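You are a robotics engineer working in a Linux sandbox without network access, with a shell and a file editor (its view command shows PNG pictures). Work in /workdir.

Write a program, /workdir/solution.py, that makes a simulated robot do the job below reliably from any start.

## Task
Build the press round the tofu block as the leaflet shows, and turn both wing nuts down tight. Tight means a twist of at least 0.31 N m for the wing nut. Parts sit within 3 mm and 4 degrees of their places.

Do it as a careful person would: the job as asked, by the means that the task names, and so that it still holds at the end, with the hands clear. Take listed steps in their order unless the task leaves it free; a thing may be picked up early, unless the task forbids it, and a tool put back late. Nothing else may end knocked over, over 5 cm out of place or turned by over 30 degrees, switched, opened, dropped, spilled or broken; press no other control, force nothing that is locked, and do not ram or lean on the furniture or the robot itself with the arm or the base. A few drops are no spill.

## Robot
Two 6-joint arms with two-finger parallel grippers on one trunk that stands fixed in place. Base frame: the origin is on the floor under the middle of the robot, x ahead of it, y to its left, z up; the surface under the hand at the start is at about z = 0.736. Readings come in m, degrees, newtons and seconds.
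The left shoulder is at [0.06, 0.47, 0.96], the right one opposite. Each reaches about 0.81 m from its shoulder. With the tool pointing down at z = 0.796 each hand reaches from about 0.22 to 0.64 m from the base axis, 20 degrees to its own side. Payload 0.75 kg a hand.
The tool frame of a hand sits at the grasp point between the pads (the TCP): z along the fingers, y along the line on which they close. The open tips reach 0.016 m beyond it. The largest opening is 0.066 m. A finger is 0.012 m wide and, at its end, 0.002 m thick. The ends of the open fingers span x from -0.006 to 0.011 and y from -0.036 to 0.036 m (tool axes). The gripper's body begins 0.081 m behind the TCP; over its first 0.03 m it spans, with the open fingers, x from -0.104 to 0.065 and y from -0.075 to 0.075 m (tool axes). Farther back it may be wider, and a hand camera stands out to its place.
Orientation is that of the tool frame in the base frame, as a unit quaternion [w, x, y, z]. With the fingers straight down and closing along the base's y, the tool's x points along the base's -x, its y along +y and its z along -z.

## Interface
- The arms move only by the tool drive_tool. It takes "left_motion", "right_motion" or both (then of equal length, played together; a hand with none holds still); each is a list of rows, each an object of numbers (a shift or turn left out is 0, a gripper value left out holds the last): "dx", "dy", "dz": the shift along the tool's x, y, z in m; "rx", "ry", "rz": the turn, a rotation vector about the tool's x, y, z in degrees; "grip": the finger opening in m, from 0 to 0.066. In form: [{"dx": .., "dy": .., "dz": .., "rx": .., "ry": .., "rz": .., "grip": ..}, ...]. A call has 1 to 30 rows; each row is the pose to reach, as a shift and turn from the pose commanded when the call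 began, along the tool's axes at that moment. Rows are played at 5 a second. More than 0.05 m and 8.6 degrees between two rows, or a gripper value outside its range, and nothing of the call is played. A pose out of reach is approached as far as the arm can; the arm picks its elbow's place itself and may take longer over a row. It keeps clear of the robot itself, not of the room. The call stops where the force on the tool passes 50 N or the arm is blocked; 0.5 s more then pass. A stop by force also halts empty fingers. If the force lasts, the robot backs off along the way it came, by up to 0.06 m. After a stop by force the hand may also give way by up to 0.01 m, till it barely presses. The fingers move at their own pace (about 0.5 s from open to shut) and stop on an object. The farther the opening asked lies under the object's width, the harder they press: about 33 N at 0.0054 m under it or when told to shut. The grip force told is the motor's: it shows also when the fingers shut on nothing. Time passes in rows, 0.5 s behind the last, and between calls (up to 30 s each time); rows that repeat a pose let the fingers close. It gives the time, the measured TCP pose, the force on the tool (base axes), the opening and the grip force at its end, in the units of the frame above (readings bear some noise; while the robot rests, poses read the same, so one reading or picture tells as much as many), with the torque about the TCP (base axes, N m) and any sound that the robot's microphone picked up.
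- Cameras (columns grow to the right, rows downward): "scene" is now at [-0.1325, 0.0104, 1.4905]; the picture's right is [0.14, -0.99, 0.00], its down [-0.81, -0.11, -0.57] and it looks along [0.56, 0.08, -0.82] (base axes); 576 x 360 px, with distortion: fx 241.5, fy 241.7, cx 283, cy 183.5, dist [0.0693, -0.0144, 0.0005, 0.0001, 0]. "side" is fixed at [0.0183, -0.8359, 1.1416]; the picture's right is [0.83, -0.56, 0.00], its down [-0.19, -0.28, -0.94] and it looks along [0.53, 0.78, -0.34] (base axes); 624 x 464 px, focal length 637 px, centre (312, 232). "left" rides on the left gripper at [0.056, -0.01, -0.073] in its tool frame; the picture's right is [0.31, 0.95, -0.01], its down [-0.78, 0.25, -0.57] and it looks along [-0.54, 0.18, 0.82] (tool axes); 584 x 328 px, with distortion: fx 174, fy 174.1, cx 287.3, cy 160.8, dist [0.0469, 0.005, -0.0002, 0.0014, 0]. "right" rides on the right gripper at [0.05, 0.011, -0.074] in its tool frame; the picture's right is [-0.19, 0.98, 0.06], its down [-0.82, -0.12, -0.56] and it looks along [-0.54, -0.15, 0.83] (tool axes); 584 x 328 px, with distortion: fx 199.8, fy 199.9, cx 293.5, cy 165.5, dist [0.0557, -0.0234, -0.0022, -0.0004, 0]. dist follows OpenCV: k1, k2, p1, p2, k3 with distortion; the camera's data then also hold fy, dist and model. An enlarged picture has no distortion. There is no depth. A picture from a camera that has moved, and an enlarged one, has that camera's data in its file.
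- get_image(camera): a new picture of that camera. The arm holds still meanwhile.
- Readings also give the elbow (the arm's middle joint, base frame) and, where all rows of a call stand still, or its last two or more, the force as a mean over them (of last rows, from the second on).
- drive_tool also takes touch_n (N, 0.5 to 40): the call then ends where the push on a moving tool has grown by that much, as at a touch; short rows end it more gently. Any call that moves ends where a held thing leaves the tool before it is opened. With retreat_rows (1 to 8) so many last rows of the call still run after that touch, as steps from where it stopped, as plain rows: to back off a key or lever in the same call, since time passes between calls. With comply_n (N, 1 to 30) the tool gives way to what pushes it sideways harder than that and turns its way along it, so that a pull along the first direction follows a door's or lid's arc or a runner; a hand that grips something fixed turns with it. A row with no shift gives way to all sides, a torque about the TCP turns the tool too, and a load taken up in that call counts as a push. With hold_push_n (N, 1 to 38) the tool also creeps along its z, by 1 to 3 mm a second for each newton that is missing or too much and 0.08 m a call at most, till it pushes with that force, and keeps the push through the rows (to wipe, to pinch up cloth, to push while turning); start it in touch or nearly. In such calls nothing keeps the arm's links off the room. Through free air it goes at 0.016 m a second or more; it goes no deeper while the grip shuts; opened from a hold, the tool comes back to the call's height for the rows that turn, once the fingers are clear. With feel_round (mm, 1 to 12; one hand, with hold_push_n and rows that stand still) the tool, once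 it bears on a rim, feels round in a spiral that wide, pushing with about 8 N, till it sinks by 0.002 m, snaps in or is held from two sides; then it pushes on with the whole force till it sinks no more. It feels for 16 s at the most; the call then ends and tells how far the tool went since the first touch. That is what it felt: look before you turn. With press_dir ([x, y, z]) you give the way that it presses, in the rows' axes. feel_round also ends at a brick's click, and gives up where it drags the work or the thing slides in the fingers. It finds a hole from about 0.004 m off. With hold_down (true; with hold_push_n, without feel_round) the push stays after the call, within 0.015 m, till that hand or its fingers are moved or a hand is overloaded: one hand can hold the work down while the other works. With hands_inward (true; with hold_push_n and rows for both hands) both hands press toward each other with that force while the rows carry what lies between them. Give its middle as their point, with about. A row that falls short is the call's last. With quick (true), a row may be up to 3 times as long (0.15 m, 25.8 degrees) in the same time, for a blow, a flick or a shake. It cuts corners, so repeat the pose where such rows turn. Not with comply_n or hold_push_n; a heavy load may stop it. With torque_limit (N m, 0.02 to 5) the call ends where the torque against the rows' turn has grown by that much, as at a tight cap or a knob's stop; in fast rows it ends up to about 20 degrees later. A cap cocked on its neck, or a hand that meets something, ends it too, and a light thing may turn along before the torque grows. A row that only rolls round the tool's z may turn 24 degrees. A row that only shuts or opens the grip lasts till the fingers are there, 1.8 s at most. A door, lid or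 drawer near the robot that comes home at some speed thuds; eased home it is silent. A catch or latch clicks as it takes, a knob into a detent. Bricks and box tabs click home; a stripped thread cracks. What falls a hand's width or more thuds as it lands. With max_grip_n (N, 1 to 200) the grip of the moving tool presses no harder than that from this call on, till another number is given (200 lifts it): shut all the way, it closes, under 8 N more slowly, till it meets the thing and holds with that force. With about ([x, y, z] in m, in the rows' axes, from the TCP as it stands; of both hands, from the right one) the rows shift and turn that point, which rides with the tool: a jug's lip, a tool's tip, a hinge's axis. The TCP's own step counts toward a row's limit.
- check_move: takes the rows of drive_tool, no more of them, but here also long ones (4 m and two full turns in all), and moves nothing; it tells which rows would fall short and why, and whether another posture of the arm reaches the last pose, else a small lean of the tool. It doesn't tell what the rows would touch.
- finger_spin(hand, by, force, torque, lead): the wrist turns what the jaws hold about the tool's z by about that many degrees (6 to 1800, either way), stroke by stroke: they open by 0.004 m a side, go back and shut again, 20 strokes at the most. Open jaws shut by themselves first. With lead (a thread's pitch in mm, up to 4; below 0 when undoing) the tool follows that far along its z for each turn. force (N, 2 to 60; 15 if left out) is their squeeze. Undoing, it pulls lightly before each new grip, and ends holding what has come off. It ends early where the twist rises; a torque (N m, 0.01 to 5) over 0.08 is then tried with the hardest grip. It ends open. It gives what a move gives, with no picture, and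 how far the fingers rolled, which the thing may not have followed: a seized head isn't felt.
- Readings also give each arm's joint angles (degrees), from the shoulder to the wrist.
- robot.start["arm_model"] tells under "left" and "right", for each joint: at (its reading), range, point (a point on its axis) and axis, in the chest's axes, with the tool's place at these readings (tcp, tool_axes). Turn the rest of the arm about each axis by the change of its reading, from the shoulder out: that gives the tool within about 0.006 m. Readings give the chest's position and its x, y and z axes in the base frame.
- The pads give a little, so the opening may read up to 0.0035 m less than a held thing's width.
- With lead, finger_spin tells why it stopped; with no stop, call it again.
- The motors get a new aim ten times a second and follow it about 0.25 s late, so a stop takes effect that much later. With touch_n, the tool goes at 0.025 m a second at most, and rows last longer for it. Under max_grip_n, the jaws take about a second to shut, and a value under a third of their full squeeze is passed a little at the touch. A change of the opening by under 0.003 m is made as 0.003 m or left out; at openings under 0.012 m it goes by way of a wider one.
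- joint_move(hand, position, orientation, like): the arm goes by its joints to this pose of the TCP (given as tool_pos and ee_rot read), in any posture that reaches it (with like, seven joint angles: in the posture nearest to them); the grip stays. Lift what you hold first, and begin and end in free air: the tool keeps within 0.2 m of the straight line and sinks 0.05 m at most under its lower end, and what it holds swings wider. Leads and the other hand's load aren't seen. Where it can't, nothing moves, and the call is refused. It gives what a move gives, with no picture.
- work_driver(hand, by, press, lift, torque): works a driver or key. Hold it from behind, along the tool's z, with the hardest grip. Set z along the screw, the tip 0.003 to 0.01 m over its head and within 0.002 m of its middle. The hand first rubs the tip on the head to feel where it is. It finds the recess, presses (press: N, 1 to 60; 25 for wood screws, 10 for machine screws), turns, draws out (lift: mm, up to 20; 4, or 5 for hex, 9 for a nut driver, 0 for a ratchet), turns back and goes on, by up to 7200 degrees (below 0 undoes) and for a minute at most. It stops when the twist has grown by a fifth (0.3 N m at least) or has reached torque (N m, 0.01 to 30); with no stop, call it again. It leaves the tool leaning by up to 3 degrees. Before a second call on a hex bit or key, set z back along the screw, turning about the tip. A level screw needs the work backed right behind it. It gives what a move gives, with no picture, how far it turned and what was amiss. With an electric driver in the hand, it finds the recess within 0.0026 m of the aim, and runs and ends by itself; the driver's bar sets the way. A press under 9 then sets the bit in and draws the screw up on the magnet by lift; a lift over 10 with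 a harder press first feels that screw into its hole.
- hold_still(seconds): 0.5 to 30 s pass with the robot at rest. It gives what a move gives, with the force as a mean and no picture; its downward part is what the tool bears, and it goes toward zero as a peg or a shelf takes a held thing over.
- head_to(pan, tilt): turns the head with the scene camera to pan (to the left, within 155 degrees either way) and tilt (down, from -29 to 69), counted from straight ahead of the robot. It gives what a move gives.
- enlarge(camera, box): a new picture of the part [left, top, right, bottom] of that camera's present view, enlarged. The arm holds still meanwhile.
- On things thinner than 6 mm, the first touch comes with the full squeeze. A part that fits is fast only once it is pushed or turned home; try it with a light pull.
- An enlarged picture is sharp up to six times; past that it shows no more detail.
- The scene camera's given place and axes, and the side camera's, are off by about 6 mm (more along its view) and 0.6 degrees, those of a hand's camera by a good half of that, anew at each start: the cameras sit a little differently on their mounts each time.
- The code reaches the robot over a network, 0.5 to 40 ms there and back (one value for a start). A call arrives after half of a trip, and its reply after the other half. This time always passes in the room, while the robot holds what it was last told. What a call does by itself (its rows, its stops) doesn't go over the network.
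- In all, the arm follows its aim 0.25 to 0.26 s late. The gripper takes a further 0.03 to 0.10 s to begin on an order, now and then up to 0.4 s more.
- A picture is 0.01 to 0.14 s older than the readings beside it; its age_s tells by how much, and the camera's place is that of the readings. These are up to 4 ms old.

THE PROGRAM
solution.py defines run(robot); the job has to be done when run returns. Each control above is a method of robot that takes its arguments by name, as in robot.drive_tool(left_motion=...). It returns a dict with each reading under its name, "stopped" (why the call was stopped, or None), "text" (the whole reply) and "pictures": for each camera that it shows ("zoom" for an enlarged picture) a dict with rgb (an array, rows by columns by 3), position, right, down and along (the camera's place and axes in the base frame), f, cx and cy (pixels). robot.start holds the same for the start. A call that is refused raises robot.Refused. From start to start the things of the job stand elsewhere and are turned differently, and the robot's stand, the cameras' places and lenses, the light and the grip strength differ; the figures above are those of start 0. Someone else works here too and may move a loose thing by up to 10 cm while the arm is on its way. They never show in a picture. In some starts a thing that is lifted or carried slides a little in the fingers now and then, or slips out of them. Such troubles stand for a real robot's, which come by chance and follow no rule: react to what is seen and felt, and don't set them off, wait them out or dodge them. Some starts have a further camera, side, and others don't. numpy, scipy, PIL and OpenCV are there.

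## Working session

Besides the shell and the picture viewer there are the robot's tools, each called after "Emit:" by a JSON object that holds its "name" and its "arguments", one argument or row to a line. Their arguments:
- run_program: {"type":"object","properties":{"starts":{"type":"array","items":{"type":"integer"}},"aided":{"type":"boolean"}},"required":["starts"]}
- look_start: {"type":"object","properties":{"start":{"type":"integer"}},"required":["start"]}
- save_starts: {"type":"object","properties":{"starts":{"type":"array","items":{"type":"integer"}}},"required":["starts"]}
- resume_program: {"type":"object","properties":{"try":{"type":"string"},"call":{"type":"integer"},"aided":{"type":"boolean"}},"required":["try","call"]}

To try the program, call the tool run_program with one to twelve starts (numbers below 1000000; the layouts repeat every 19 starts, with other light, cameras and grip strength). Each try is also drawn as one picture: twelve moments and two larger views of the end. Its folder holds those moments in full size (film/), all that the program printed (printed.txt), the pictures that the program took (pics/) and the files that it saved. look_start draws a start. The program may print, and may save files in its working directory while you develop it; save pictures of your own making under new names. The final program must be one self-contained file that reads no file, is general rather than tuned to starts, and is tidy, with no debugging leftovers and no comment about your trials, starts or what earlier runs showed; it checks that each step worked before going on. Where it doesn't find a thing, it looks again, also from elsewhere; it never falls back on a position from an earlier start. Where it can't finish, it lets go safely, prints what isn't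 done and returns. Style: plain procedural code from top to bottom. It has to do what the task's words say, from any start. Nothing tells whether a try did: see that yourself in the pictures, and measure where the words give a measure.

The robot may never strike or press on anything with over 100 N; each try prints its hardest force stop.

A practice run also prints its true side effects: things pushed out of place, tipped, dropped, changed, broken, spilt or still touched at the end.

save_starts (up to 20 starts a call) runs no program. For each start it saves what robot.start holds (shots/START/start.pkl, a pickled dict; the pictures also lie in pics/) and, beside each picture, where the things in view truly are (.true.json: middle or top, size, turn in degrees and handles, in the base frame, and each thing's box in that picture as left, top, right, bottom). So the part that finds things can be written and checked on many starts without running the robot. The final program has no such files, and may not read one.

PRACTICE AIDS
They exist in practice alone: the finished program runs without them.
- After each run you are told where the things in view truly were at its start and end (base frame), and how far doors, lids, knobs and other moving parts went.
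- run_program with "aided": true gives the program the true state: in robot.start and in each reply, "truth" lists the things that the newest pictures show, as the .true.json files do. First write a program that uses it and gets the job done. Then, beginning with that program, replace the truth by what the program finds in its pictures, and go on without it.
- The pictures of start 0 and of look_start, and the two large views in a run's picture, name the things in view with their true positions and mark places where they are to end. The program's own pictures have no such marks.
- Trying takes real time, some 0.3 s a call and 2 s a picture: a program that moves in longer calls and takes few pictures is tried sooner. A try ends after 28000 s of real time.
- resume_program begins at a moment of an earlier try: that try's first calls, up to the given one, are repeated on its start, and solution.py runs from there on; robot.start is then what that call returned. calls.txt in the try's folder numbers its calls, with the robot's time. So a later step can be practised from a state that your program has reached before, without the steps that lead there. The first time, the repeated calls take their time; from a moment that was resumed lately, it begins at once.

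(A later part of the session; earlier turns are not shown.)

```bash
cd /workdir; cat src/g_look.py src/h_plan.py
```

```text
# ---------------------------------------------------------------- looking

PART_COUNTS = {"tofu": 1, "wide side": 2, "plate": 1, "narrow side": 2, "bar": 1, "wide end": 2, "narrow end": 2,
               "collar": 2, "nut": 2}
WORK_AREA = (0.24, 0.8, -0.6, 0.6)
UPPER_ARM_SHAPE, FOREARM_SHAPE = box_shape((-35, -45, 0), (95, 45, 335)), box_shape((-32, -35, -310), (32, 35, 25))


def hand_body(arm, margin=1.5 * MM):
    return dict(shape=gripper_shape(arm["opening"], arm["mount"][:3, 3]), pose=hand_pose(arm), margin=margin)


def finger_body(arm):
    body = hand_body(arm, 0.8 * MM)
    body["shape"]["solids"] = body["shape"]["solids"][:4]
    return body


def arm_bodies(cell):
    bodies = []
    for arm in cell["arms"]:
        frames = twist(arm["error"][WHOLE], MIDDLE) @ arm_frames(arm, arm["joints"])
        bodies += [hand_body(arm, 3 * MM), dict(shape=UPPER_ARM_SHAPE, pose=frames[1]),
                   dict(shape=FOREARM_SHAPE, pose=frames[3])]
    return bodies


def enlarged(cell, name, pose, points):
    """An enlarged picture in which that camera, at that pose, shows these points."""
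    picture = cell["robot"].start["pictures"][name]
    whole = np.array(picture["rgb"].shape[1::-1])
    pixels = project(dict(pose=pose, f=picture["f"], centre=(picture["cx"], picture["cy"])), points)[0]
    size = whole * np.clip((np.ptp(pixels, axis=0) / whole).max(), 1 / 6, 0.98)
    corner = np.clip((pixels.min(0) + pixels.max(0) - size) / 2, 0, whole - size)
    return cell["robot"].enlarge(camera=name, box=np.r_[corner, corner + size].astype(int).tolist())["pictures"]["zoom"]


def scene_view(cell, points):
    scene = cell["scene"]
    view = make_view(enlarged(cell, "scene", scene["pose"], points), scene["grey"], scene["pose"])
    view["hiding"] = arm_bodies(cell)
    return view


def hand_view(cell, arm, points=None):
    side, pose = arm["side"], hand_pose(arm) @ arm["mount"]
    if points is None:
        picture = cell["robot"].get_image(camera=side)["pictures"][side]
    else:
        picture = enlarged(cell, side, pose, points)
    view = make_view(picture, arm["grey"], pose)
    view.update(hiding=[finger_body(arm)], joints=arm["joints"])
    return view


def table_views(cell):
    near, far = WORK_AREA[:2]
    return [scene_view(cell, box_corners((near, y - 0.3, TABLE), (far, y + 0.3, TABLE + 0.03))) for y in (-0.3, 0, 0.3)]


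def fit_hand(arm, own_views, other_views, bodies, freedoms, others=()):
    """A fit in which the hand may be elsewhere than thought. Gives the tool's pose and the doubt about it."""
    joints = own_views[0]["joints"]
    tool = dict(pose=true_pose(arm, joints))
    riders = [tool] + [body for body in bodies if body is arm["held"]]
    for view in own_views:
        view["pose"], view["hiding"][0]["pose"] = tool["pose"] @ arm["mount"], tool["pose"]
        riders += [view, view["hiding"][0]]
    effects = error_effects(arm, joints)
    free = freedom(riders, tool["pose"][:3, 3], effects @ arm["doubt"] @ effects.T)
    fit(own_views + other_views, bodies, [free] + freedoms, others)
    return tool["pose"], free["doubt"]


def resize(cell, size):
    cell.update(size=size, shapes=part_shapes(size))
    for part in cell["parts"]:
        part["shape"] = cell["shapes"][part["kind"]]


def find_base(cell, views):
    """Finds the base; how far off it seems tells the size of all the parts."""
    eye = cell["scene"]["pose"][:3, 3]
    found = []
    for size in np.arange(0.93, 1.14, 0.05) * MM:
        for base in search(views[1:2], part_shapes(size)["base"], [shift(Z * TABLE)], WORK_AREA, [], 1):
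            fit(views, [base], [freedom([base], base["pose"][:3, 3], [0.02, 0.01, 0.02, 0, 0, DEG])])
            factor = (eye[2] - TABLE) / (eye[2] - base["pose"][2, 3])
            base["pose"][:3, 3] = eye + (base["pose"][:3, 3] - eye) * factor
            found.append(dict(base, kind="base", size=size * factor))
    cell["base"] = max(found, key=lambda base: base["match"], default=dict(match=0))
    if cell["base"]["match"] < 0.7:
        raise Failed("the base was not found")
    cell["parts"] = [cell["base"]]
    resize(cell, cell["base"]["size"])


def find_parts(cell, views):
    for kind, count in PART_COUNTS.items():
        for _ in range(count):
            rest = shift(Z * (TABLE + 4 * MM * (kind == "tofu")))
            found = search(views, cell["shapes"][kind], [rest], WORK_AREA, cell["parts"])
            if found and found[0]["match"] > 0.75:
                cell["parts"].append(dict(found[0], kind=kind))


def find_dish(cell):
    """Finds the dish under the tofu, and its size."""
    tofu = parts_of(cell, "tofu")[0]
    view = scene_view(cell, centre_of(tofu) + ring_ways(8) * 0.11)
    pose = shift(Z * (TABLE - tofu["pose"][2, 3])) @ tofu["pose"]
    dishes = [dict(kind="dish", shape=finished(dish_shape(), size), pose=pose) for size in np.arange(0.93, 1.13, 0.02) * MM]
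    for dish in dishes:
        fit([view], [dish], [sliding(dish, 8 * MM, 5 * DEG)], cell["parts"])
    cell["parts"].append(max(dishes, key=lambda dish: dish["match"]))


def parts_of(cell, kind):
    return [part for part in cell["parts"] if part["kind"] == kind]


def lookout_joints(arm):
    """High poses from which a hand's camera sees its side of the table."""
    outward = np.sign(arm["shoulder"][1])
    poses = []
    for x, y, tilt, aside, roll in ((0.42, 0.33, 0, 0, -130), (0.58, 0.33, 15, 15, -60), (0.52, 0.18, 20, -20, 0),
                                    (0.42, 0.08, 25, 15, 70), (0.36, 0.17, 0, -10, 140)):
        bearing = np.arctan2(outward * y - arm["shoulder"][1], x - arm["shoulder"][0])
        poses.append(level_pose((x, outward * y, TABLE + 0.21), bearing) @ turn(np.r_[aside, -tilt, 0] * DEG)
                     @ turn(Y * np.pi) @ turn(-Z * outward * roll * DEG))
    return joints_for(arm, np.array(poses))


def relearn(arm, sightings, stretch):
    forget_error(arm, slice(None))
    forget_error(arm, STRETCH, stretch)
    for view, free in sightings:
        tool = view["pose"] @ inverse(arm["mount"])
        learn_error(arm, view["joints"], tool, free["doubt"])
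        forget_error(arm, LOCAL)


def calibrate(cell, scene_views):
    """Finds where the cameras truly sit, how the arms err, and how large the parts truly are."""
    parts, sightings = cell["parts"], []
    for arm in cell["arms"]:
        views = []
        for joints in lookout_joints(arm):
            follow(cell, [(arm, [joints])], 0.045)
            views.append(hand_view(cell, arm))
        park(cell)
        on_tool = [dict(view, pose=arm["mount"], hiding=[]) for view in views]
        fit(on_tool, [dict(finger_body(arm), pose=np.eye(4), margin=0)],
            [freedom(on_tool, arm["mount"][:3, 3], [3 * MM] * 3 + [0.25 * DEG] * 3)])
        arm["mount"] = on_tool[0]["pose"]
        good = []
        for least, view in itertools.product((0.7, 0.55, 0.45), views):
            if not among(view, good):
                tool, doubt = fit_hand(arm, [view], [], parts, [])
                if view["match"] > least:
                    learn_error(arm, view["joints"], tool, doubt)
                    forget_error(arm, LOCAL, 4)
                    good.append(view)
        if len(good) < 3:
            raise Failed(f"the {arm['side']} hand's camera did not find the parts")
        sightings.append([(view, freedom([view] + view["hiding"], view["hiding"][0]["pose"][:3, 3],
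                                         [2 * MM] * 3 + [0.5 * DEG] * 3)) for view in good])
    head = freedom(scene_views + [cell["scene"]], cell["base"]["pose"][:3, 3], [2 * MM] * 3 + [0.6 * DEG] * 3)
    fit(scene_views + [view for own in sightings for view, _ in own], parts,
        [head] + [free for own in sightings for _, free in own] + [sliding(part, 2 * MM, 2 * DEG) for part in parts[1:]],
        rounds=4, guess=False)
    for arm, own in zip(cell["arms"], sightings):
        relearn(arm, own, 1)
    factor = 1 / (1 + np.mean([arm["error"][STRETCH] for arm in cell["arms"]]))
    for thing in parts + scene_views + [cell["scene"]] + [view for own in sightings for view, _ in own]:
        thing["pose"] = stretched(thing["pose"], factor)
    resize(cell, cell["size"] * factor)
    for arm, own in zip(cell["arms"], sightings):
        relearn(arm, own, 0.2)


def survey(robot):
    start = robot.start
    cell = dict(robot=robot, arms=[new_arm(start, side) for side in SIDES], parts=[], built=[], fixtures=[])
    for arm in cell["arms"]:
        arm["grey"] = table_grey(start["pictures"][arm["side"]], TABLE)
        take_command(cell, arm)
    follow(cell, [(arm, [parked_joints(arm)]) for arm in cell["arms"]], 0.045)
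    robot.head_to(pan=0, tilt=50)
    picture = robot.get_image(camera="scene")["pictures"]["scene"]
    cell["scene"] = dict(pose=camera_pose(picture), grey=table_grey(picture, TABLE))
    views = table_views(cell)
    find_base(cell, views)
    find_parts(cell, views)
    calibrate(cell, views)
    find_dish(cell)
    robot_frame = twist(np.mean([arm["error"][WHOLE] for arm in cell["arms"]], 0), MIDDLE)
    cell["front"] = carry_points(robot_frame, (0.225, 0, TABLE)) * [1, 1, 0] + Z * TABLE
    cell["fixtures"] = [dict(shape=box_shape((-400, -700, 0), (5, 700, 15)), pose=shift(cell["front"]))]
    return cell


def centre_of(body):
    return carry_points(body["pose"], Z * body["shape"]["top"] / 2)


def set_poses(bodies, poses):
    for body, pose in zip(bodies, poses):
        body["pose"] = pose


def look(cell, arm, target, spread, axes=np.eye(3), about=None):
    """Fits the hand, the target and the parts round it to new pictures. Tells whether the target was there.

    spread is how far the target is likely to have shifted and turned, along these axes and about that point.
    """
    middle, base = centre_of(target), cell["base"]
    radius = max(target["shape"]["span"] + 0.03, 0.06)
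    frame = middle + ring_ways(8) * radius
    own = [hand_view(cell, arm)] + ([hand_view(cell, arm, middle + ring_ways(8) * 0.045)] if radius < 0.07 else [])
    scene = scene_view(cell, np.r_[frame + Z * 0.02, frame - Z * 0.06])
    near = [part for part in cell["parts"] if length(centre_of(part) - middle) < 0.15 + part["shape"]["span"]]
    press, before = [base] + cell["built"], [part["pose"] for part in cell["parts"]]
    best = dict(match=0.62, poses=before)
    for factor in (1, 4):
        freedoms = [sliding(part, 0.5 * MM, 0.4 * DEG) for part in near if not among(part, [target, base])]
        if target is not base:
            freedoms.append(freedom(press, base["pose"][:3, 3], [1.5 * MM, 1.5 * MM, 0, 0, 0, 0.6 * DEG]))
        freedoms.append(freedom(press if target is base else [target], middle if about is None else about,
                                factor * np.array(spread), axes))
        hand = fit_hand(arm, own, [scene], near, freedoms, [part for part in cell["parts"] if not among(part, near)])
        if target["match"] > best["match"] + 0.05 and target["seen"] > 12:
            best = dict(match=target["match"], hand=hand, poses=[
                part["pose"] if part["match"] > 0.6 or among(part, press) else pose
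                for part, pose in zip(cell["parts"], before)])
        set_poses(cell["parts"], before)
        if best["match"] > 0.88:
            break
    set_poses(cell["parts"], best["poses"])
    if "hand" in best:
        learn_error(arm, arm["joints"], *best["hand"])
    return "hand" in best


# ---------------------------------------------------------------- choosing grips and ways

HOVER = 0.035
# Ways to pinch a part, in mm: turns of the closing line, width, places along and across that line, heights of the
# fingertips, top of the faces.
PINCHES = {"tofu": [([0], 50, 0, (0, 10, 20, 32, 44), (12, 18, 24), 38)],
           "dish": [([90], 3, 71, (0, 12, 24), (6, 7.5), 12), ([0], 3, 39, (0, 28, 56), (6, 7.5), 12)],
           "narrow side": [([0], 12, 0, (0, 20, 40, 52, 78), (7, 11), 20)],
           "wide end": [([0], 12, 0, (0, 10, 20, 47), (26, 32), 40)],
           "wide side": [([0], 12, 0, (0, 20, 40, 52), (25, 30), 40)],
           "narrow end": [([0], 12, 0, (0, 10, 20, 47), (7, 11), 20)],
           "plate": [([0], 24, 0, (0, 14, 27), (17, 22, 25), 33)],
           "bar": [([0], 28, 0, (0, 20, 45, 80, 108), (5, 9, 12), 18)],
           "collar": [(range(0, 180, 15), 21, 0, (0,), (4, 6), 10)],
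           "nut": [([0], 16, 0, (0,), (4, 6), 10), ([0], 4, 0, (16,), (11,), 20), ([90], 42, 0, (0,), (11,), 20)]}
TILTS, LEANS = (0, 12, 24, 34, 42, 48), (0, 7, 15, 22, 29, 36)
SAFE_OFFSET = {"tofu": 12, "plate": 25, "nut": 8, "narrow side": 70}


def both_signs(values):
    return sorted({sign * value for value in values for sign in (-1, 1)})


def combinations(*choices):
    return np.array(list(itertools.product(*choices)), float).T


def pinch_poses(tips, spin, tilt, lean, flip):
    """Tool poses with the fingertips at these points, tilted about the closing line and leaning across it."""
    poses = np.tile(np.eye(4), (len(spin), 1, 1))
    poses[:, :3, :3] = (Rotation.from_euler("ZYX", np.c_[spin, 180 + tilt, lean] * DEG)
                        * Rotation.from_rotvec(np.outer(flip * DEG, Z))).as_matrix()
    poses[:, :3, 3] = tips
    return poses @ shift(-np.r_[2.7, 0, TIP] * MM)


def grips_on(part):
    """Poses of the tool in the part's frame with their widths and costs. A board that is pinched askew settles square."""
    kind, size = part["kind"], part["shape"]["size"]
    families, safe = [], SAFE_OFFSET.get(kind, 45)
    for spins, width, aside, places, heights, top in PINCHES[kind]:
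        leans = (0,) if kind in ("collar", "nut") else LEANS
        side, place, tilt, lean, spin, height, flip = combinations(
            *(both_signs(values) for values in ((aside,), places, TILTS, leans)), spins, heights, (0, 180))
        tips = Rotation.from_rotvec(np.outer(spin * DEG, Z)).apply(np.c_[place, side, height]) * size
        depth = top - height - width / 2 * abs(np.tan(lean * DEG)) * np.cos(tilt * DEG) + 5 * abs(np.sin(tilt * DEG))
        cost = (0.6 * (tilt / 45) ** 2 + (lean / 10) ** 2 + np.minimum((place / safe) ** 2, 1.5)
                + 0.05 * (height - heights[0]) + 6 * ramp(depth, 6, 1) ** 2)
        families.append(subset(dict(
            pose=pinch_poses(tips, spin, tilt, lean, flip), width=width * size + 0 * cost, cost=cost,
            settled=pinch_poses(tips, spin, tilt, lean * (width > BOARD), flip), square=abs(lean) < 10,
            balanced=(abs(place) < 1.2 * safe) & (side == 0)), depth > 1))
    return {name: np.concatenate([family[name] for family in families]) for name in families[0]}


def subset(grips, which):
    return {name: values[which] for name, values in grips.items()}


def obstacles(cell, *but):
    return [body for body in cell["parts"] + cell["fixtures"] if not among(body, but)]


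def reach_costs(arm, poses):
    joints = joints_for(arm, poses)
    costs = (ramp(joints[..., 2], 55 * DEG, 26 * DEG) ** 2 + ramp(joints[..., 4], 35 * DEG, 14 * DEG) ** 2
             + ramp(abs(joints[..., 5]), 150 * DEG, 168 * DEG) + 0.5 * ramp(joints[..., 1], 66 * DEG, 69 * DEG))
    return np.where(within_limits(joints), costs, np.inf)


def hand_costs(arm, poses, openings, bodies, wanted, hover=HOVER):
    """How hard it is for the arm to come down to these poses with the wanted room round its hand; inf if it can't."""
    costs = np.maximum(reach_costs(arm, poses), reach_costs(arm, shift(Z * hover) @ poses))
    openings = np.broadcast_to(np.minimum(openings, OPEN), costs.shape)
    for opening in np.unique(openings[np.isfinite(costs)]):
        own = np.flatnonzero((openings == opening) & np.isfinite(costs))
        shape = gripper_shape(opening, arm["mount"][:3, 3])
        room = np.minimum(gaps(shape, poses[own], bodies, wanted), 3 * (lowest(shape, poses[own]) - TABLE))
        costs[own] += np.where(room > 0, 4 * ramp(room, wanted, 0) ** 2, np.inf)
    return costs


def pick_options(cell, arm, part, grips):
    """The grips by which the arm can take the part, each with its opening, the best first."""
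    bodies = obstacles(cell, part) if part["kind"] == "dish" else obstacles(cell)
    openings = np.minimum(grips["width"] + np.c_[[26, 16, 8]] * MM, OPEN).clip(0.013)
    costs = np.array([hand_costs(arm, part["pose"] @ grips["pose"], opening, bodies, 7 * MM) for opening in openings])
    grips = dict(grips, cost=grips["cost"] + costs.min(0), opening=np.choose(costs.argmin(0), openings))
    return subset(grips, np.argsort(grips["cost"])[:np.isfinite(grips["cost"]).sum()])


def place_costs(cell, arm, part, aims, grips):
    """For each aim (a pose for the part, how far above it must hover, a cost) and grip, how hard it is to get there."""
    return np.array([aim["cost"] + hand_costs(arm, aim["pose"] @ grips["settled"], grips["width"] + 4 * MM,
                                              obstacles(cell, part), 5 * MM, aim["hover"]) for aim in aims])


def placing_grips(cell, arm, part, aims, grips):
    grips = subset(grips, grips["square"] & grips["balanced"])
    _, firsts, same = np.unique(grips["settled"], axis=0, return_index=True, return_inverse=True)
    grips["cost"] = grips["cost"] + place_costs(cell, arm, part, aims, subset(grips, firsts)).min(0)[same.ravel()]
    return subset(grips, np.argsort(grips["cost"])[:np.isfinite(grips["cost"]).sum()])


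def free_motions(cell, group, keep_clear=()):
    """Motions over the table that would leave these parts at a free spot."""
    origin = group[0]["pose"][:3, 3]
    places = np.mgrid[0.28:0.66:0.025, -0.55:0.56:0.025, 0:1].reshape(3, -1).T + Z * origin[2]
    turns = [turn(Z * yaw * DEG, origin) for yaw in range(-90, 91, 15)]
    motions = np.array([shift(place - origin) @ yaw for place in places if length(place - origin) < 0.3 for yaw in turns])
    for part in group:
        spots = motions @ part["pose"]
        far = (spots[:, 0, :3] @ part["shape"]["corners"].T).max(1) + spots[:, 0, 3]
        motions = motions[(far < 0.68) & (gaps(part["shape"], spots, obstacles(cell, *group) + list(keep_clear)) > 0.02)]
    return motions


def slide_track(origin, motions):
    """The motions on the way to these, for a slide in which the origin goes straight."""
    start = shift(origin)
    return np.array([[twist(whole * share, origin) for share in np.linspace(0, 1, 9)[1:]]
                     for whole in (difference(start, motion @ start) for motion in motions)]).reshape(-1, 8, 4, 4)


def staging_plan(cell, group, motions, onward):
    """The best way to give the parts one of these motions, by sliding or by carrying; onward is what each costs."""
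    best = dict(cost=np.inf)
    origin, others = group[0]["pose"][:3, 3], obstacles(cell, *group)
    costs = onward + 3 * np.linalg.norm((motions @ np.r_[origin, 1])[:, :3] - origin, axis=1) + 0.5 * (1 - motions[:, 0, 0])
    good = np.argsort(costs)[:600]
    tracks, costs = slide_track(origin, motions[good]), costs[good]
    slides = np.ones(len(good), bool)
    for part in group:
        room = gaps(part["shape"], tracks.reshape(-1, 4, 4) @ part["pose"], others).reshape(-1, 8)
        slides &= room.min(1, initial=1) > min(8 * MM, gaps(part["shape"], [part["pose"]], others)[0])
    for part, arm in itertools.product(group if len(good) else [], cell["arms"]):
        options = pick_options(cell, arm, part, grips_on(part))
        for grip in (subset(options, number) for number in range(min(len(options["cost"]), 60))):
            tool = part["pose"] @ grip["pose"]
            carried = 0.7 if grip["balanced"] and len(group) == 1 else np.inf
            totals = grip["cost"] + costs + np.where(slides, 0, carried)
            few = np.argsort(totals + reach_costs(arm, tracks[:, -1] @ tool))[:8]
            if totals[few].min() < best["cost"]:
                on_way = hand_costs(arm, tracks[few].reshape(-1, 4, 4) @ tool, grip["opening"], others, 7 * MM).reshape(-1, 8)
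                totals = totals[few] + np.where(slides[few], on_way.max(1), on_way[:, -1])
                if totals.min() < best["cost"]:
                    choice = few[totals.argmin()]
                    best = dict(cost=totals.min(), arm=arm, part=part, grip=grip, group=group, slide=slides[choice],
                                track=tracks[choice] @ part["pose"])
    return best


def plan_transfer(cell, part, aims):
    """How to take the part: straight to one of its aims, or first to a spot where it can be gripped better."""
    group = [part] + [dish for dish in parts_of(cell, "dish")
                      if part["kind"] == "tofu" and length((dish["pose"] - part["pose"])[:3, 3]) < 0.035]
    grips, motions = grips_on(part), free_motions(cell, group)
    best, onward = dict(cost=np.inf), np.full(len(motions), np.inf)
    for arm in cell["arms"]:
        placing = placing_grips(cell, arm, part, aims, grips)
        options = pick_options(cell, arm, part, placing) if len(placing["cost"]) else placing
        if len(options["cost"]) and options["cost"][0] < best["cost"]:
            best = dict(cost=options["cost"][0], arm=arm, part=part, grip=subset(options, 0))
        for pose, cost in zip(placing["pose"][:12], placing["cost"]):
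            onward = np.minimum(onward, cost + reach_costs(arm, motions @ part["pose"] @ pose))
    onward += 2 if part["kind"] == "tofu" else 1.2
    if best["cost"] > onward.min(initial=np.inf):
        best = min(best, staging_plan(cell, group, motions, onward), key=lambda plan: plan["cost"])
    return best


def raised(arm, joints, level):
    """The joints with the tool lifted to that height over the table, drawn in where the reach needs it."""
    pose = shift(Z * max(0, TABLE + level - true_pose(arm, joints)[2, 3])) @ arm_frames(arm, joints)[-1]
    wrist = carry_points(pose, -HAND * Z) - arm["shoulder"]
    excess = max(0, length(wrist[:2]) - np.sqrt(0.601 ** 2 - wrist[2] ** 2))
    return np.clip(solve_joints(arm, shift(-unit(wrist * [1, 1, 0]) * excess) @ pose), LOWEST, HIGHEST)


def clear_path(cell, arm, goal):
    """The lowest way to these joints on which the hand and its load keep clear of everything."""
    hand = gripper_shape(max(arm["opening"], arm["grip"]), arm["mount"][:3, 3])
    loads = [(hand, np.eye(4))] + ([(arm["held"]["shape"], arm["hold"])] if arm["held"] else [])
    bodies = obstacles(cell, arm["held"])
    for level in np.arange(0.03, 0.31, 0.03):
        path = [raised(arm, arm["joints"], level), raised(arm, goal, level), goal]
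        poses = np.array([true_pose(arm, joints) for joints in np.linspace(path[0], path[1], 30)])
        if all(min(gaps(shape, poses @ hold, bodies).min(), lowest(shape, poses @ hold).min() - TABLE) > 0.014
               for shape, hold in loads):
            break
    return path


def travel(cell, arm, goal):
    stopped = follow(cell, [(arm, clear_path(cell, arm, goal))], 0.02 if arm["held"] else 0.03)
    forget_error(arm, LOCAL)
    return stopped


def parked_joints(arm):
    return solve_joints(arm, shift((0.26, 0.62 * np.sign(arm["shoulder"][1]), TABLE + 0.28)) @ turn(Y * np.pi))


def park(cell, *but):
    """Takes the arms out of the head's view and out of each other's way."""
    for arm in cell["arms"]:
        if not among(arm, but) and length(arm["joints"] - parked_joints(arm)) > 10 * DEG:
            travel(cell, arm, parked_joints(arm))
```

```bash
cd /workdir; cat src/i_steps.py src/j_base.py src/k_build.py; cat devlog.py build.py /tmp/s.py
```

```text
# ---------------------------------------------------------------- taking a part and setting it down

def grip_force(part):
    return 5 if part["kind"] == "tofu" else 200


def look_at_load(cell, arm, factor=1):
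    """Sees how the load sits in the fingers now; factor widens the search."""
    part, tool = arm["held"], hand_pose(arm)
    if part["kind"] == "tofu":
        part["shape"] = finished(tofu_shape(np.clip(arm["opening"] / cell["size"], 40, 50)), cell["size"])
    part["pose"] = tool @ arm["hold"]
    spread = factor * np.r_[1.5 * MM, 0.5 * MM, 1.5 * MM, 1 * DEG, 2.5 * DEG, 0.7 * DEG]
    if arm["opening"] < 1.5 * MM or not look(cell, arm, part, spread, tool[:3, :3], carry_points(tool, Z * 0.012)):
        raise Failed(f"the {part['kind']} is not seen in the fingers")
    arm["hold"] = inverse(hand_pose(arm)) @ part["pose"]


def look_at_lying(cell, arm, part, far, angle):
    """Sees where a part lies. Its turn doesn't show if it is round, and is then left as it was."""
    before = part["pose"]
    if not look(cell, arm, part, [far, far, 0, 0, 0, angle]):
        raise Failed(f"the {part['kind']} is not where it was")
    if part["kind"] == "collar":
        part["pose"] = shift(part["pose"][:3, 3] - before[:3, 3]) @ before


def take_hold(cell, arm, part, grip, force):
    park(cell, arm)
    arm["grip"] = grip["opening"]
    travel(cell, arm, joints_for(arm, shift(Z * HOVER) @ part["pose"] @ grip["pose"]))
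    look_at_lying(cell, arm, part, 3 * MM, 3 * DEG)
    goal, tips = part["pose"] @ grip["pose"], [Z * TIP * MM]
    for height in (0.024, 0.008, 0):
        step_to(cell, arm, shift(Z * height) @ goal, tips, height > 0)
    miss = difference(hand_pose(arm), goal)
    if length(miss[:3]) > 4 * MM:
        raise Failed(f"the fingers did not get round the {part['kind']}")
    set_grip(cell, arm, 0, force)
    print('   pick miss', miss / U6, 'opening', arm["opening"] / MM, 'of', grip["width"] / MM)
    if arm["opening"] < 0.8 * grip["width"] - 4 * MM:
        raise Failed(f"the fingers missed the {part['kind']}")
    arm.update(held=part, hold=inverse(hand_pose(arm)) @ part["pose"])


def pick_up(cell, arm, part, grip):
    take_hold(cell, arm, part, grip, grip_force(part))
    arm["hold"] = inverse(grip["settled"]) @ grip["pose"] @ arm["hold"]
    move_straight(cell, arm, shift(Z * HOVER) @ hand_pose(arm), 8 * MM)
    forget_error(arm, LOCAL, 3)
    look_at_load(cell, arm, 2)


def let_go(cell, arm, opening, hover=HOVER):
    """Opens the fingers and draws them off along their faces."""
    part, arm["held"] = arm["held"], None
    pose = hand_pose(arm)
    part.update(pose=pose @ arm["hold"], shape=cell["shapes"].get(part["kind"], part["shape"]))
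    set_grip(cell, arm, opening)
    move_straight(cell, arm, shift(hover * (Z - pose[2, 1] * pose[:3, 1])) @ pose, 5 * MM)
    forget_error(arm, LOCAL, 3)


def stage(cell, plan):
    """Slides or carries a part to another spot on the table."""
    arm, part, grip, spot = plan["arm"], plan["part"], plan["grip"], plan["track"][-1]
    if plan["slide"]:
        take_hold(cell, arm, part, grip, min(grip_force(part), 20))
        riders = [(other, inverse(part["pose"]) @ other["pose"]) for other in plan["group"]]
        follow(cell, [(arm, joints_for(arm, shift(Z * MM) @ plan["track"] @ grip["pose"]))], 6 * MM, False)
    else:
        pick_up(cell, arm, part, grip)
        riders = [(part, np.eye(4))]
        goal = spot @ grip["pose"]
        goal = shift(Z * max(0, TABLE - lowest(part["shape"], goal @ arm["hold"]))) @ goal
        travel(cell, arm, joints_for(arm, shift(Z * HOVER) @ goal))
        for height in (0.01, 0):
            step_to(cell, arm, shift(Z * height) @ goal, [Z * TIP * MM], height > 0)
    let_go(cell, arm, grip["opening"])
    moved = difference(spot, part["pose"]) * [1, 1, 0, 0, 0, 1]
    for other, offset in riders:
        other["pose"] = twist(moved, spot[:3, 3]) @ spot @ offset
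    for other, _ in riders:
        look_at_lying(cell, arm, other, 8 * MM, 8 * DEG)


# ---------------------------------------------------------------- bringing the base within reach

def rod_grip(cell, arm, poses):
    """The best grip low on the nearer rod for taking the base through these poses, and its cost."""
    base = cell["base"]
    end = np.sign(base["pose"][:3, 0] @ Y * arm["shoulder"][1])
    grips = pinch_poses(np.r_[end * ROD_X, 0, 45] * cell["size"],
                        *combinations(range(0, 360, 10), (25, 35, 45, 52), [0], (0, 180))) @ shift(Z * 8 * MM)
    costs = sum(hand_costs(arm, pose @ grips, 0.036, obstacles(cell, base) + [dict(base, pose=pose)], 0.012)
                for pose in poses)
    return grips[costs.argmin()], costs.min()


def base_track(cell, goal):
    return np.array([between(cell["base"]["pose"], goal, share) for share in np.linspace(0, 1, 9)])


def best_stand(cell):
    """Where both arms reach over the base best, with the fewest parts in the way there."""
    base, options = cell["base"], []
    yaw = np.sign(yaw_of(base["pose"])) * 90 * DEG
    for y in np.arange(-0.07, 0.011, 0.005):
        track = base_track(cell, level_pose(cell["front"] + (0.126, y, 0), yaw))
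        blockers = [part for part in cell["parts"][1:] if gaps(base["shape"], track[1:], [part]).min() < 8 * MM]
        options.append((len(blockers) + 30 * abs(y + 0.035), track, blockers))
    return min(options, key=lambda option: option[0])[1:]


def pull_base(cell):
    base = cell["base"]
    track, blockers = best_stand(cell)
    print('blockers', [b['kind'] for b in blockers], track[-1][:3, 3])
    grips = []
    for arm in cell["arms"]:
        grip, cost = rod_grip(cell, arm, track[::2])
        if not np.isfinite(cost):
            raise Failed("the rods can't be reached")
        grips.append(grip)
        arm["grip"] = 0.036
        travel(cell, arm, joints_for(arm, shift(Z * HOVER) @ base["pose"] @ grip))
        if not look(cell, arm, base, [3 * MM, 3 * MM, 0, 0, 0, 2 * DEG]):
            raise Failed("the base is not where it was")
        move_straight(cell, arm, base["pose"] @ grip, 8 * MM)
        set_grip(cell, arm, 0, 15)
    follow(cell, [(arm, joints_for(arm, track[1:] @ grip)) for arm, grip in zip(cell["arms"], grips)], 6 * MM, False)
    for arm, grip in zip(cell["arms"], grips):
        print(difference(hand_pose(arm), track[-1] @ grip) / U6)
    base["pose"] = shift(np.mean([difference(track[-1] @ grip, hand_pose(arm))[:3] * [1, 1, 0]
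                                  for arm, grip in zip(cell["arms"], grips)], 0)) @ track[-1]
    for arm in cell["arms"]:
        set_grip(cell, arm, 0.036)
        move_straight(cell, arm, shift(Z * HOVER) @ hand_pose(arm), 8 * MM)
    if not look(cell, cell["arms"][1], base, [6 * MM, 6 * MM, 0, 0, 0, 3 * DEG]):
        raise Failed("the base did not follow")


# ---------------------------------------------------------------- building the press

# In the leaflet's order: a part's places on the base (x, y, z in mm, and its turn), how far above them it starts to
# engage, and the boards that it has to line up with.
STEPS = {"tofu": ([(0, 0, BED, 0)], 0, ()),
         "narrow side": ([(0, y, DECK, 0) for y in (-SIDE_Y, SIDE_Y)], 0, ()),
         "wide end": ([(x, 0, DECK, 90) for x in (-END_X, END_X)], 20, ("narrow side",)),
         "wide side": ([(0, y, DECK + 20, 0) for y in (-SIDE_Y, SIDE_Y)], 20, ("wide end",)),
         "narrow end": ([(x, 0, DECK + 40, 90) for x in (-END_X, END_X)], 20, ("wide side",)),
         "plate": ([(0, 0, BED + TOFU, 0)], 18, ("wide side", "narrow end")),
         "bar": ([(0, 0, BED + TOFU + PLATE, 0)], 40, ()),
         "collar": ([(x, 0, BED + TOFU + PLATE + BAR, 0) for x in (-ROD_X, ROD_X)], 22, ()),
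         "nut": ([(x, 0, BED + TOFU + PLATE + BAR + COLLAR, 0) for x in (-ROD_X, ROD_X)], 12, ())}
TOLERANCES = {"tofu": 1.8 * MM, "narrow side": 1.3 * MM, "wide end": 2 * MM}


def free_places(cell, kind):
    return [place for place in STEPS[kind][0] if all(part["place"] != place for part in cell["built"])]


def place_pose(cell, place):
    return cell["base"]["pose"] @ level_pose(np.array(place[:3]) * cell["size"], place[3] * DEG)


def offset_from(pose, seat):
    """The shift and turn from the seat to the pose, taking a part turned end for end as the same."""
    return difference(seat @ turn(Z * np.pi * (pose[:3, 0] @ seat[:3, 0] < 0)), pose)


def seat_pose(cell, kind, place):
    """The place as it is now: it follows the boards that are there."""
    seat = place_pose(cell, place)
    posts = carry_points(cell["base"]["pose"], np.array(box_corners((-END_X, -SIDE_Y, 0), (END_X, SIDE_Y, 0))[::2])
                         * cell["size"]) * [1, 1, 0] + Z * seat[2, 3]
    rates, moves = [], []
    for board in (part for part in cell["built"] if part["kind"] in STEPS[kind][2]):
        own = place_pose(cell, board["place"])
        motion = twist(offset_from(board["pose"], own), own[:3, 3])
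        for post in posts:
            on_board, on_seat = (abs(carry_points(inverse(pose), post)[1]) < 5 * MM for pose in (own, seat))
            if on_board and (on_seat or kind == "plate"):
                rates.append(np.c_[X, Y, np.cross(Z, post - seat[:3, 3])][:2])
                moves.append((carry_points(motion, post) - post)[:2])
    if rates:
        x, y, yaw = np.linalg.lstsq(np.concatenate(rates), np.concatenate(moves))[0]
        seat = twist(np.r_[x, y, 0, 0, 0, yaw], seat[:3, 3]) @ seat
    return seat


def aims_for(cell, kind):
    """The ways in which a part may be put into a free place, each with a cost."""
    turns = [turn(Z * yaw * DEG) for yaw in range(0, 360, {"collar": 90, "nut": 30}.get(kind, 180))]
    return [dict(place=place, turn=yaw, pose=place_pose(cell, place) @ yaw, hover=approach(cell, kind, place)[0, 2], cost=0)
            for place in free_places(cell, kind) for yaw in turns]


def approach(cell, kind, place):
    """The shifts from a place at which a part stops on its way in. The lowest boards come down wide of the tofu."""
    entry = STEPS[kind][1]
    outward = cell["base"]["pose"][:3, :3] @ unit(np.r_[place[:2], 0])
    stops = [(52, 9), (entry + 10, 5)] if place[2] == DECK else [(entry + 18, 0), (entry + 9, 0)]
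    return np.array(stops + [(entry + 3, 0)]) @ [Z, outward] * cell["size"]


def part_ends(part):
    return np.array([-X, X]) * 0.8 * part["shape"]["corners"][:, 0].max()


def load_ends(arm):
    return carry_points(arm["hold"], part_ends(arm["held"]))


def lower_into(cell, arm, pose, height):
    """Lowers the load to that height over the pose. Where it catches, it is rubbed round, lifted and tried again."""
    goal, ends = pose @ inverse(arm["hold"]), load_ends(arm)
    aim = goal
    for offset in np.r_[np.zeros((3, 3)), ring_ways(6)[[0, 3, 1, 4, 2, 5]] * 1.3 * MM, [0 * Z]]:
        caught = sink(cell, arm, aim, ends, height + 0.5 * MM)
        if caught < height + 2.5 * MM:
            return True
        steer(cell, arm, goal, ends, 0, 1.5 * MM)
        print('      rub', difference(goal, hand_pose(arm)) / U6)
        if height_over(arm, goal, ends) > caught - 1.5 * MM:
            aim = shift(offset) @ goal
            line_up(cell, arm, shift(Z * (caught + 2.5 * MM)) @ aim, ends, 0.8 * MM, False)
    return False


def best_aim(cell, arm, width):
    part = arm["held"]
    aims = aims_for(cell, part["kind"])
    costs = place_costs(cell, arm, part, aims, dict(settled=inverse(arm["hold"])[None], width=width))[:, 0]
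    if not np.isfinite(costs.min()):
        raise Failed(f"the {part['kind']} sits badly in the fingers")
    if part["kind"] == "nut":
        costs += [0.5 * joints_for(arm, aim["pose"] @ inverse(arm["hold"]))[5] for aim in aims]
    print('   aim', aims[costs.argmin()]['place'], costs.min())
    return aims[costs.argmin()]


def bring_over(cell, arm, aim, stops):
    """Takes the load to one stop over its seat after the other, by sight."""
    for stop in stops:
        look_at_load(cell, arm)
        seat = seat_pose(cell, arm["held"]["kind"], aim["place"]) @ aim["turn"]
        line_up(cell, arm, shift(stop) @ seat @ inverse(arm["hold"]), load_ends(arm),
                0.7 * MM + 0.15 * length(stop - stops[-1]))
    return seat


def settle(cell, arm, aim, opening):
    """Slides the load, which rests on its seat, exactly into its place and lets go. Checks that it sits there."""
    part = arm["held"]
    kind = part["kind"]
    if kind in TOLERANCES:
        look_at_load(cell, arm)
        goal = place_pose(cell, aim["place"]) @ aim["turn"] @ inverse(arm["hold"])
        centre(cell, arm, goal, load_ends(arm), 0.45 * TOLERANCES[kind], 1)
    let_go(cell, arm, opening, 0.055)
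    if not look(cell, arm, part, np.r_[[1.5 * MM] * 3, 2 * DEG, DEG, DEG], part["pose"][:3, :3]):
        raise Failed(f"the {kind} is not in its place")
    place = place_pose(cell, aim["place"])
    offset = offset_from(part["pose"], place)
    print('   PLACED', kind, offset / U6)
    if carry_points(part["pose"], part_ends(part))[:, 2].max() > place[2, 3] + 3 * MM or length(offset[:3]) > 8 * MM:
        raise Failed(f"the {kind} does not sit down in its place")
    part.update(place=aim["place"], pose=twist(offset * [1, 1, 0, 0, 0, 1], place[:3, 3]) @ place)


def put_in(cell, arm, grip):
    part = arm["held"]
    aim = best_aim(cell, arm, grip["width"])
    stops = approach(cell, part["kind"], aim["place"])
    travel(cell, arm, joints_for(arm, shift(stops[0]) @ aim["pose"] @ inverse(arm["hold"])))
    for _ in range(2):
        if lower_into(cell, arm, bring_over(cell, arm, aim, stops[1:]), 5.5 * MM):
            place = place_pose(cell, aim["place"]) @ aim["turn"]
            centre(cell, arm, place @ inverse(arm["hold"]), load_ends(arm), 1.2 * MM, 0.5)
            if lower_into(cell, arm, place, 0):
                settle(cell, arm, aim, grip["width"] + 5 * MM)
                cell["built"].append(part)
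                return
    raise Failed(f"the {part['kind']} does not go into its place")


def build_in(cell, kind):
    for _ in range(4):
        aims = aims_for(cell, kind)
        plan = min((plan_transfer(cell, part, aims) for part in parts_of(cell, kind) if not among(part, cell["built"])),
                   key=lambda plan: plan["cost"])
        if not np.isfinite(plan["cost"]):
            raise Failed(f"no hand can take the {kind} where it is")
        print('PLAN', plan['part']['kind'], '%.1f' % plan['cost'], plan['arm']['side'], gd(plan['grip']), (plan['slide'], difference(plan['part']['pose'], plan['track'][-1]) / U6) if 'track' in plan else '')
        if "track" in plan:
            stage(cell, plan)
        else:
            pick_up(cell, plan["arm"], plan["part"], plan["grip"])
            put_in(cell, plan["arm"], plan["grip"])
            return


import pickle, time
np.set_printoptions(suppress=True, linewidth=200, precision=1)
U6=np.r_[[MM]*3,[DEG]*3]
class Log:
    def __init__(s, robot):
        s.robot=robot; s.start=robot.start; s.Refused=robot.Refused; s.n=globals().get('CALL',0); s.last=None
        s.f=open('log.pkl','wb'); s.rec('start',{},robot.start)
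    def rec(s,name,kw,r):
        r=dict(r); r['n']=s.n; r['pictures']={k:{a:b for a,b in v.items() if a!='rgb'} for k,v in r.get('pictures',{}).items()}
        pickle.dump((name,kw,r),s.f); s.f.flush()
    def __getattr__(s,name):
        if name.startswith('__'): raise AttributeError(name)
        def f(**kw):
            s.n+=1
            r=getattr(s.robot,name)(**kw); s.rec(name,kw,r)
            if 'time' in r: s.last=r
            if r.get('stopped'): print('  [%d] STOP'%s.n,name,r['stopped'])
            snd=[k+': '+str(v) for k,v in r.items() if 'sound' in k.lower() or 'heard' in k.lower() or 'out of reach' in k]
            if snd: print('  [%d]'%s.n,snd)
            return r
        return f
import zlib, base64, builtins
_OUT=open('out.txt','w')
def print(*a): builtins.print(*a,file=_OUT,flush=True)
def say(*a): print(*a); builtins.print(*a)
_fit_hand=fit_hand; ROB=[None]; _make_view=make_view
def make_view(picture,grey,pose):
    v=_make_view(picture,grey,pose); v['grey']=grey; return v
def _overlay(view,bodies,others):
    im=cv2.resize(view['rgb'],None,fx=2,fy=2,interpolation=cv2.INTER_CUBIC)
    s=visible_samples(view,list(bodies),list(others)+view.get('hiding',[]),5)
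    for p,c in zip(s['pixel'],s['crease']):
        q=((p+0.5)*2-0.5).round().astype(int)
        im[max(q[1],0):q[1]+2,max(q[0],0):q[0]+2]=(0,255,255) if c else (255,0,255)
    return im
def fit_hand(arm,own,other,bodies,freedoms,others=()):
    P=true_pose(arm,own[0]['joints']); r=_fit_hand(arm,own,other,bodies,freedoms,others)
    if freedoms:
        n=ROB[0].n; t=freedoms[-1]['members'][0]
        for i,v in enumerate(own+other): cv2.imwrite('look%03d_%d.jpg'%(n,i),_overlay(v,bodies,others)[...,::-1])
        print('  [%d] look'%n,t['kind'],'m %.2f/%d'%(t['match'],t['seen']),'views',*['%.2f'%v['match'] for v in own+other],'hand',(difference(P,r[0])/U6).round(1),'moved',(freedoms[-1]['basis']@freedoms[-1]['amount']/U6).round(1))
    return r
def truth(cell):
    if 'truth' not in cell['robot'].start: return
    T=cell['robot'].get_image(camera='scene')['truth']; b=[t for t in T if t['name']=='press base']
    if b: print('   TRUE base',b[0]['centre'],b[0]['yaw'],*['|'+''.join(w[0] for w in t['name'].split()[:2])+' %d %d %d'%tuple(((np.array(t['centre'])-b[0]['centre'])/MM).round()) for t in T if t is not b[0] and length((np.array(t['centre'])-b[0]['centre'])[:2])<.125])
def save(cell):
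    truth(cell)
    c={k:v for k,v in cell.items() if k not in('robot','shapes')}; sh=[p.pop('shape') for p in cell['parts']]
    c['sizes']=[s['size'] for s in sh]
    open('cell%03d.pkl'%cell['robot'].n,'wb').write(pickle.dumps(c)); print('  checkpoint',cell['robot'].n)
    for p,s in zip(cell['parts'],sh): p['shape']=s
def reshape(cell):
    cell['shapes']=part_shapes(cell['size'])
    for p,s in zip(cell['parts'],cell['sizes']): p['shape']=finished(dish_shape(),s) if p['kind']=='dish' else cell['shapes'][p['kind']]
def begin(robot):
    robot=ROB[0]=Log(robot)
    if 'STATE' in globals():
        cell,pics=pickle.loads(zlib.decompress(base64.b64decode(STATE))); cell['robot']=robot; reshape(cell)
        robot.start=dict(robot.start,pictures={k:dict(v,rgb=np.zeros(v['rgb'],np.uint8)) for k,v in pics.items()})
        return cell
    cell=survey(robot); save(cell); return cell
def gd(g):
    P=g['pose']; z=P[:3,2]; return 'at %s tilt %.0f lean %.0f w%.0f o%.0f'%((carry_points(P,[.0027,0,.016])/MM).round(),np.arctan2(z[0],-z[2])/DEG,np.arcsin(z[1])/DEG,g['width']/MM,g['opening']/MM)
# build.py [script.py|-] [run_dir call]  -> dev solution.py
import sys,glob,pickle,zlib,base64,json
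from dev import loadpic
s=''.join(open(f).read() for f in sorted(glob.glob('/workdir/src/*.py')))+open('/workdir/devlog.py').read()
if len(sys.argv)>2:
    run=sys.argv[2]; cell=pickle.load(open('%s/cell%03d.pkl'%(run,int(sys.argv[3])),'rb')); st=run.split('start')[1].split('_')[0].strip('/')
    first=sorted(glob.glob(f'/workdir/runs/*_start{st}/pics/000_left.png'))[0]
    pics={c:loadpic(first.replace('left',c)) for c in('left','right','scene')}
    for p in pics.values(): p['rgb']=p['rgb'].shape
    s+='CALL=%d\n'%int(sys.argv[3])
    s+='STATE=%r\n'%base64.b64encode(zlib.compress(pickle.dumps((cell,pics))))
if sys.argv[1]!='-': s+=open(sys.argv[1]).read()
open('/workdir/solution.py','w').write(s); compile(s,'s','exec')
def run(robot):
    cell=begin(robot)
    if 'STATE' not in globals(): pull_base(cell); park(cell); save(cell)
    for kind in list(STEPS)[:8]:
        while free_places(cell,kind):
            t0=time.time(); build_in(cell,kind); park(cell); print('   took %.0f'%(time.time()-t0)); save(cell)
```

View /workdir/start0/pics/000_side.png

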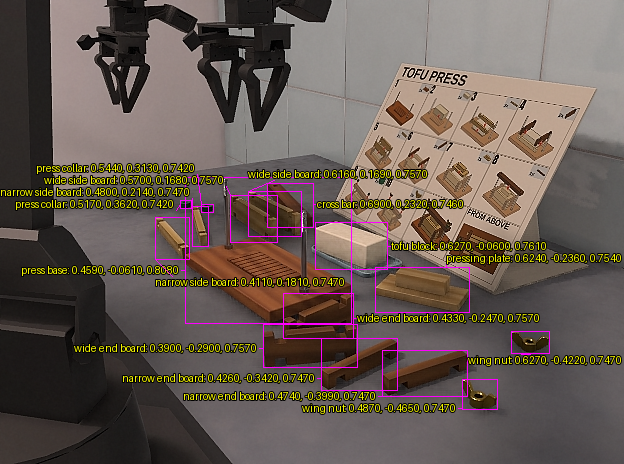

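```bash
cd /workdir; ls runs; cat sim.py t12.py ed.py m.py t13.py t16.py | head -120
```

```text
002_start0
003_start0
004_start0
005_start0
006_start0
007_start1
007_start3
008_start3
009_start21
009_start24
009_start4
009_start8
010_start4
011_start4
012_start4
013_start4
014_start4
015_start4
016_start0
016_start4
017_start0
018_start0
019_start0
020_start0
020_start2
020_start3
020_start6
from t2 import *
import time,sys
globals().update(loadsrc())
np.set_printoptions(suppress=True, linewidth=200, precision=2)
def fake(s):
    st=pickle.load(open(f'shots/{s}/start.pkl','rb')); T=json.load(open(f'shots/{s}/pics/000_scene.true.json'))['things']
    for c in('left','right','side'):
        f=f'shots/{s}/pics/000_{c}.true.json'
        if os.path.exists(f): T+=[t for t in json.load(open(f))['things'] if t['centre'] not in [u['centre'] for u in T]]
    SC=np.mean([t['size'][0]/n for t in T for k,n in(('press base',.244),('wide side board',.170),('wide end board',.106),('pressing plate',.119)) if t['name']==k]); z=T[0]['foot_top_z'][0]
    cell=dict(arms=[new_arm(st,h) for h in SIDES],built=[],parts=[dict(kind=NAME[t['name']],pose=level_pose([t['centre'][0],t['centre'][1],TABLE+(0.004 if 'tofu' in t['name'] else 0)],t['yaw']*DEG)) for t in T])
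    for a in cell['arms']: a['error'][2]=TABLE-z
    resize(cell,SC*MM); cell['base']=cell['parts'][0]
    cell['front']=np.array([.225,0,TABLE]); cell['fixtures']=[dict(shape=box_shape((-200,-700,0),(230,700,15)),pose=shift(Z*TABLE))]
    t=cell['parts'][1]['pose']; t=t@turn(Z*np.pi*(t[1,0]<0))
    cell['parts'].append(dict(kind='dish',shape=finished(dish_shape(),1.02*MM),pose=t@shift(np.r_[{2:(-6,-2),4:(0,12),5:(3,12),8:(-10,0),1:(4,4),3:(1,1),0:(-10,-3)}.get(s,(8,-8)),-4]*MM)))
    return cell
def gd(g):
    P=g['pose']; z=P[:3,2]; return 'at %s tilt %.0f lean %.0f w%.0f o%.0f'%((carry_points(P,[.0027,0,.016])/MM).round(),np.arctan2(z[0],-z[2])/DEG,np.arcsin(z[1])/DEG,g['width']/MM,g['opening']/MM)
U6=np.r_[[MM]*3,[DEG]*3]
from sim import *
U6=np.r_[[MM]*3,[DEG]*3]
for s in map(int,sys.argv[1:]):
    cell=fake(s); track,bl=best_stand(cell); print('layout',s,round(cell['size']/MM,3),'blockers',[b['kind'] for b in bl],track[-1][:2,3],[round(rod_grip(cell,a,track[::2])[1],1) for a in cell['arms']])
    for b in bl:
        m=free_motions(cell,[b],[dict(cell['base'],pose=p) for p in track]); plan=staging_plan(cell,[b],m,0); print('  aside',plan['cost'],plan['track'][-1][:2,3]); b['pose']=plan['track'][-1]
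    cell['base']['pose']=track[-1]
    for kind in STEPS:
        while free_places(cell,kind):
            t0=time.time(); aims=aims_for(cell,kind)
            plan=min((plan_transfer(cell,p,aims) for p in parts_of(cell,kind) if not among(p,cell['built'])),key=lambda p:p['cost'])
            if not np.isfinite(plan['cost']): print('  NO PLAN',kind); break
            p=plan['part']; print('  ',p['kind'],'%.1f'%plan['cost'],plan['arm']['side'][0],gd(plan['grip']),'%.0fs'%(time.time()-t0),end=' ')
            if 'track' in plan:
                M=plan['track'][-1]@inverse(p['pose']); print('slide' if plan['slide'] else 'carry',(difference(p['pose'],plan['track'][-1])/U6)[[0,1,5]].round())
                for q in plan['group']: q['pose']=M@q['pose']
            else:
                g=plan['grip']; c=place_costs(cell,plan['arm'],p,aims,dict(settled=g['settled'][None],width=g['width']))[:,0]; a=aims[c.argmin()]
                print('place %.1f'%c.min(),round(np.arccos(a['release'][2,2])/DEG),round(a['release'][2,3]/MM)); p.update(place=a['place'],pose=place_pose(cell,a['place'])); cell['built'].append(p)
def sub(f,a,b,n=1):
    import glob
    f=glob.glob('/workdir/src/'+f+'*')[0] if len(f)==1 else f
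    s=open(f).read(); assert a in s,(f,a); assert n==0 or s.count(a)==1,(f,a,s.count(a)); open(f,'w').write(s.replace(a,b))
def func(f,name,new):
    import glob,re
    f=glob.glob('/workdir/src/'+f+'*')[0] if len(f)==1 else f
    s=open(f).read(); m=re.search(r'^def %s\(.*?\n(?=\n\n|\n?\Z)'%name,s,re.S|re.M); assert m,(f,name)
    open(f,'w').write(s[:m.start()]+new.strip('\n')+'\n'+s[m.end():] if new else s[:m.start()]+s[m.end()+2:])
# m.py run cols scale names...
import sys,glob,cv2,numpy as np
run=glob.glob('/workdir/runs/%03d_*'%int(sys.argv[1]) if sys.argv[1].isdigit() else '/workdir/runs/'+sys.argv[1])[0]; cols=int(sys.argv[2]); W=int(sys.argv[3])
fs=[f for n in sys.argv[4:] for f in sorted(glob.glob(run+'/'+n))]; ims=[cv2.imread(f) for f in fs]
ims=[cv2.resize(i,(W,W*i.shape[0]//i.shape[1]),interpolation=cv2.INTER_AREA if i.shape[1]>W else cv2.INTER_CUBIC) for i in ims]; h=max(i.shape[0] for i in ims)
M=np.zeros((h*((len(ims)+cols-1)//cols),W*cols,3),np.uint8)
for k,i in enumerate(ims):
    cv2.putText(i,fs[k].split('/')[-1][:-4],(3,12),0,.4,(0,255,255)); M[(k//cols)*h:(k//cols)*h+i.shape[0],(k%cols)*W:(k%cols+1)*W]=i
cv2.imwrite('/tmp/m.png',M)
from sim import *
import glob
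def loadcell(run,n):
    c=pickle.load(open('%s/cell%03d.pkl'%(run,n),'rb')); c['shapes']=part_shapes(c['size'])
    for p,s in zip(c['parts'],c['sizes']): p['shape']=finished(dish_shape(),s) if p['kind']=='dish' else c['shapes'][p['kind']]
    return c
def dishvar(L,W,H,size):
    shape = new_shape()
    add_solid(shape, box_corners((-L+3, -W+3, 0), (L-3, W-3, DISH_FLOOR)), BLUE)
    for out, along, far, half in ((X, Y, L, W-10), (-X, Y, L, W-10), (Y, X, W, L-10), (-Y, X, W, L-10)):
        a, b = out * far + along * half, out * far - along * half
        add_line(shape, a + H * Z, b + H * Z, out, Z, 1.0, BLUE)
        add_line(shape, a - 2 * out, b - 2 * out, out, -Z, 1.0, BLUE, 0.5)
        add_line(shape, a + H * Z - 3 * out, b + H * Z - 3 * out, -out, Z, 0.5, BLUE, 0.5)
        add_solid(shape, box_corners(b - 3 * out - 5 * along, a + 5 * along + H * Z), BLUE)
    return finished(shape,size)
if __name__=='__main__':
  ims=[]
  for run in ['runs/009_start21','runs/009_start24','runs/009_start4','runs/009_start8','runs/007_start1','runs/007_start3']:
    L,P=pics(run); T=[r['truth'] for n,k,r in L if n=='enlarge'][0]
    SC=np.mean([t['size'][0]/n for t in T for k,n in(('press base',.244),('wide side board',.170),('wide end board',.106),('pressing plate',.119)) if t['name']==k]); z=T[0]['foot_top_z'][0]
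    ps=[loadpic(f) for cam,n,f,r,i in P if n=='enlarge']; grey=table_grey(ps[0],z)
    sv=[make_view(p,grey,camera_pose(p)) for p in ps[1:]]
    sh=part_shapes(SC*MM); tofu=search(sv[1:2],sh['tofu'],[shift(Z*(z+.004))],WORK_AREA,[])[0]; fit(sv[1:2],[tofu],[freedom([tofu],tofu['pose'][:3,3],[.003,.003,.003,0,0,.02])])
    res=[]
    for l in [74]:
        for w in [41]:
            d=dict(shape=dishvar(l,w,8,MM),pose=shift(-Z*.004)@tofu['pose']); fit(sv[1:2],[d],[sliding(d,8*MM,DEG)],[tofu]); res.append((d['match'],l,w,d))
    res.sort(key=lambda r:-r[0]); print(run,round(SC,3),T[1]['size'],[(round(r[0],2),r[1],r[2]) for r in res[:4]],(carry_points(inverse(res[0][3]['pose']),tofu['pose'][:3,3])/MM).round())
    im=overlay(globals(),sv[1],[res[0][3]],[tofu],4); c=(project(sv[1],tofu['pose'][:3,3])[0]*4).astype(int); ims.append(im[c[1]-170:c[1]+130,c[0]-290:c[0]+290])
  montage(ims,2,'/tmp/m.png')
from t13 import *
np.set_printoptions(precision=1,suppress=True,linewidth=250,sign=' ')
run=glob.glob('runs/'+sys.argv[1]+'*')[0]
for f in sorted(glob.glob(run+'/cell*.pkl')):
    c=loadcell(run,int(f[-7:-4])); print(f[-7:-4],*[(offset_from(p['pose'],place_pose(c,p['place']))/U6)[[0,1,2,5]] for p in c['built'][:5]])
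```

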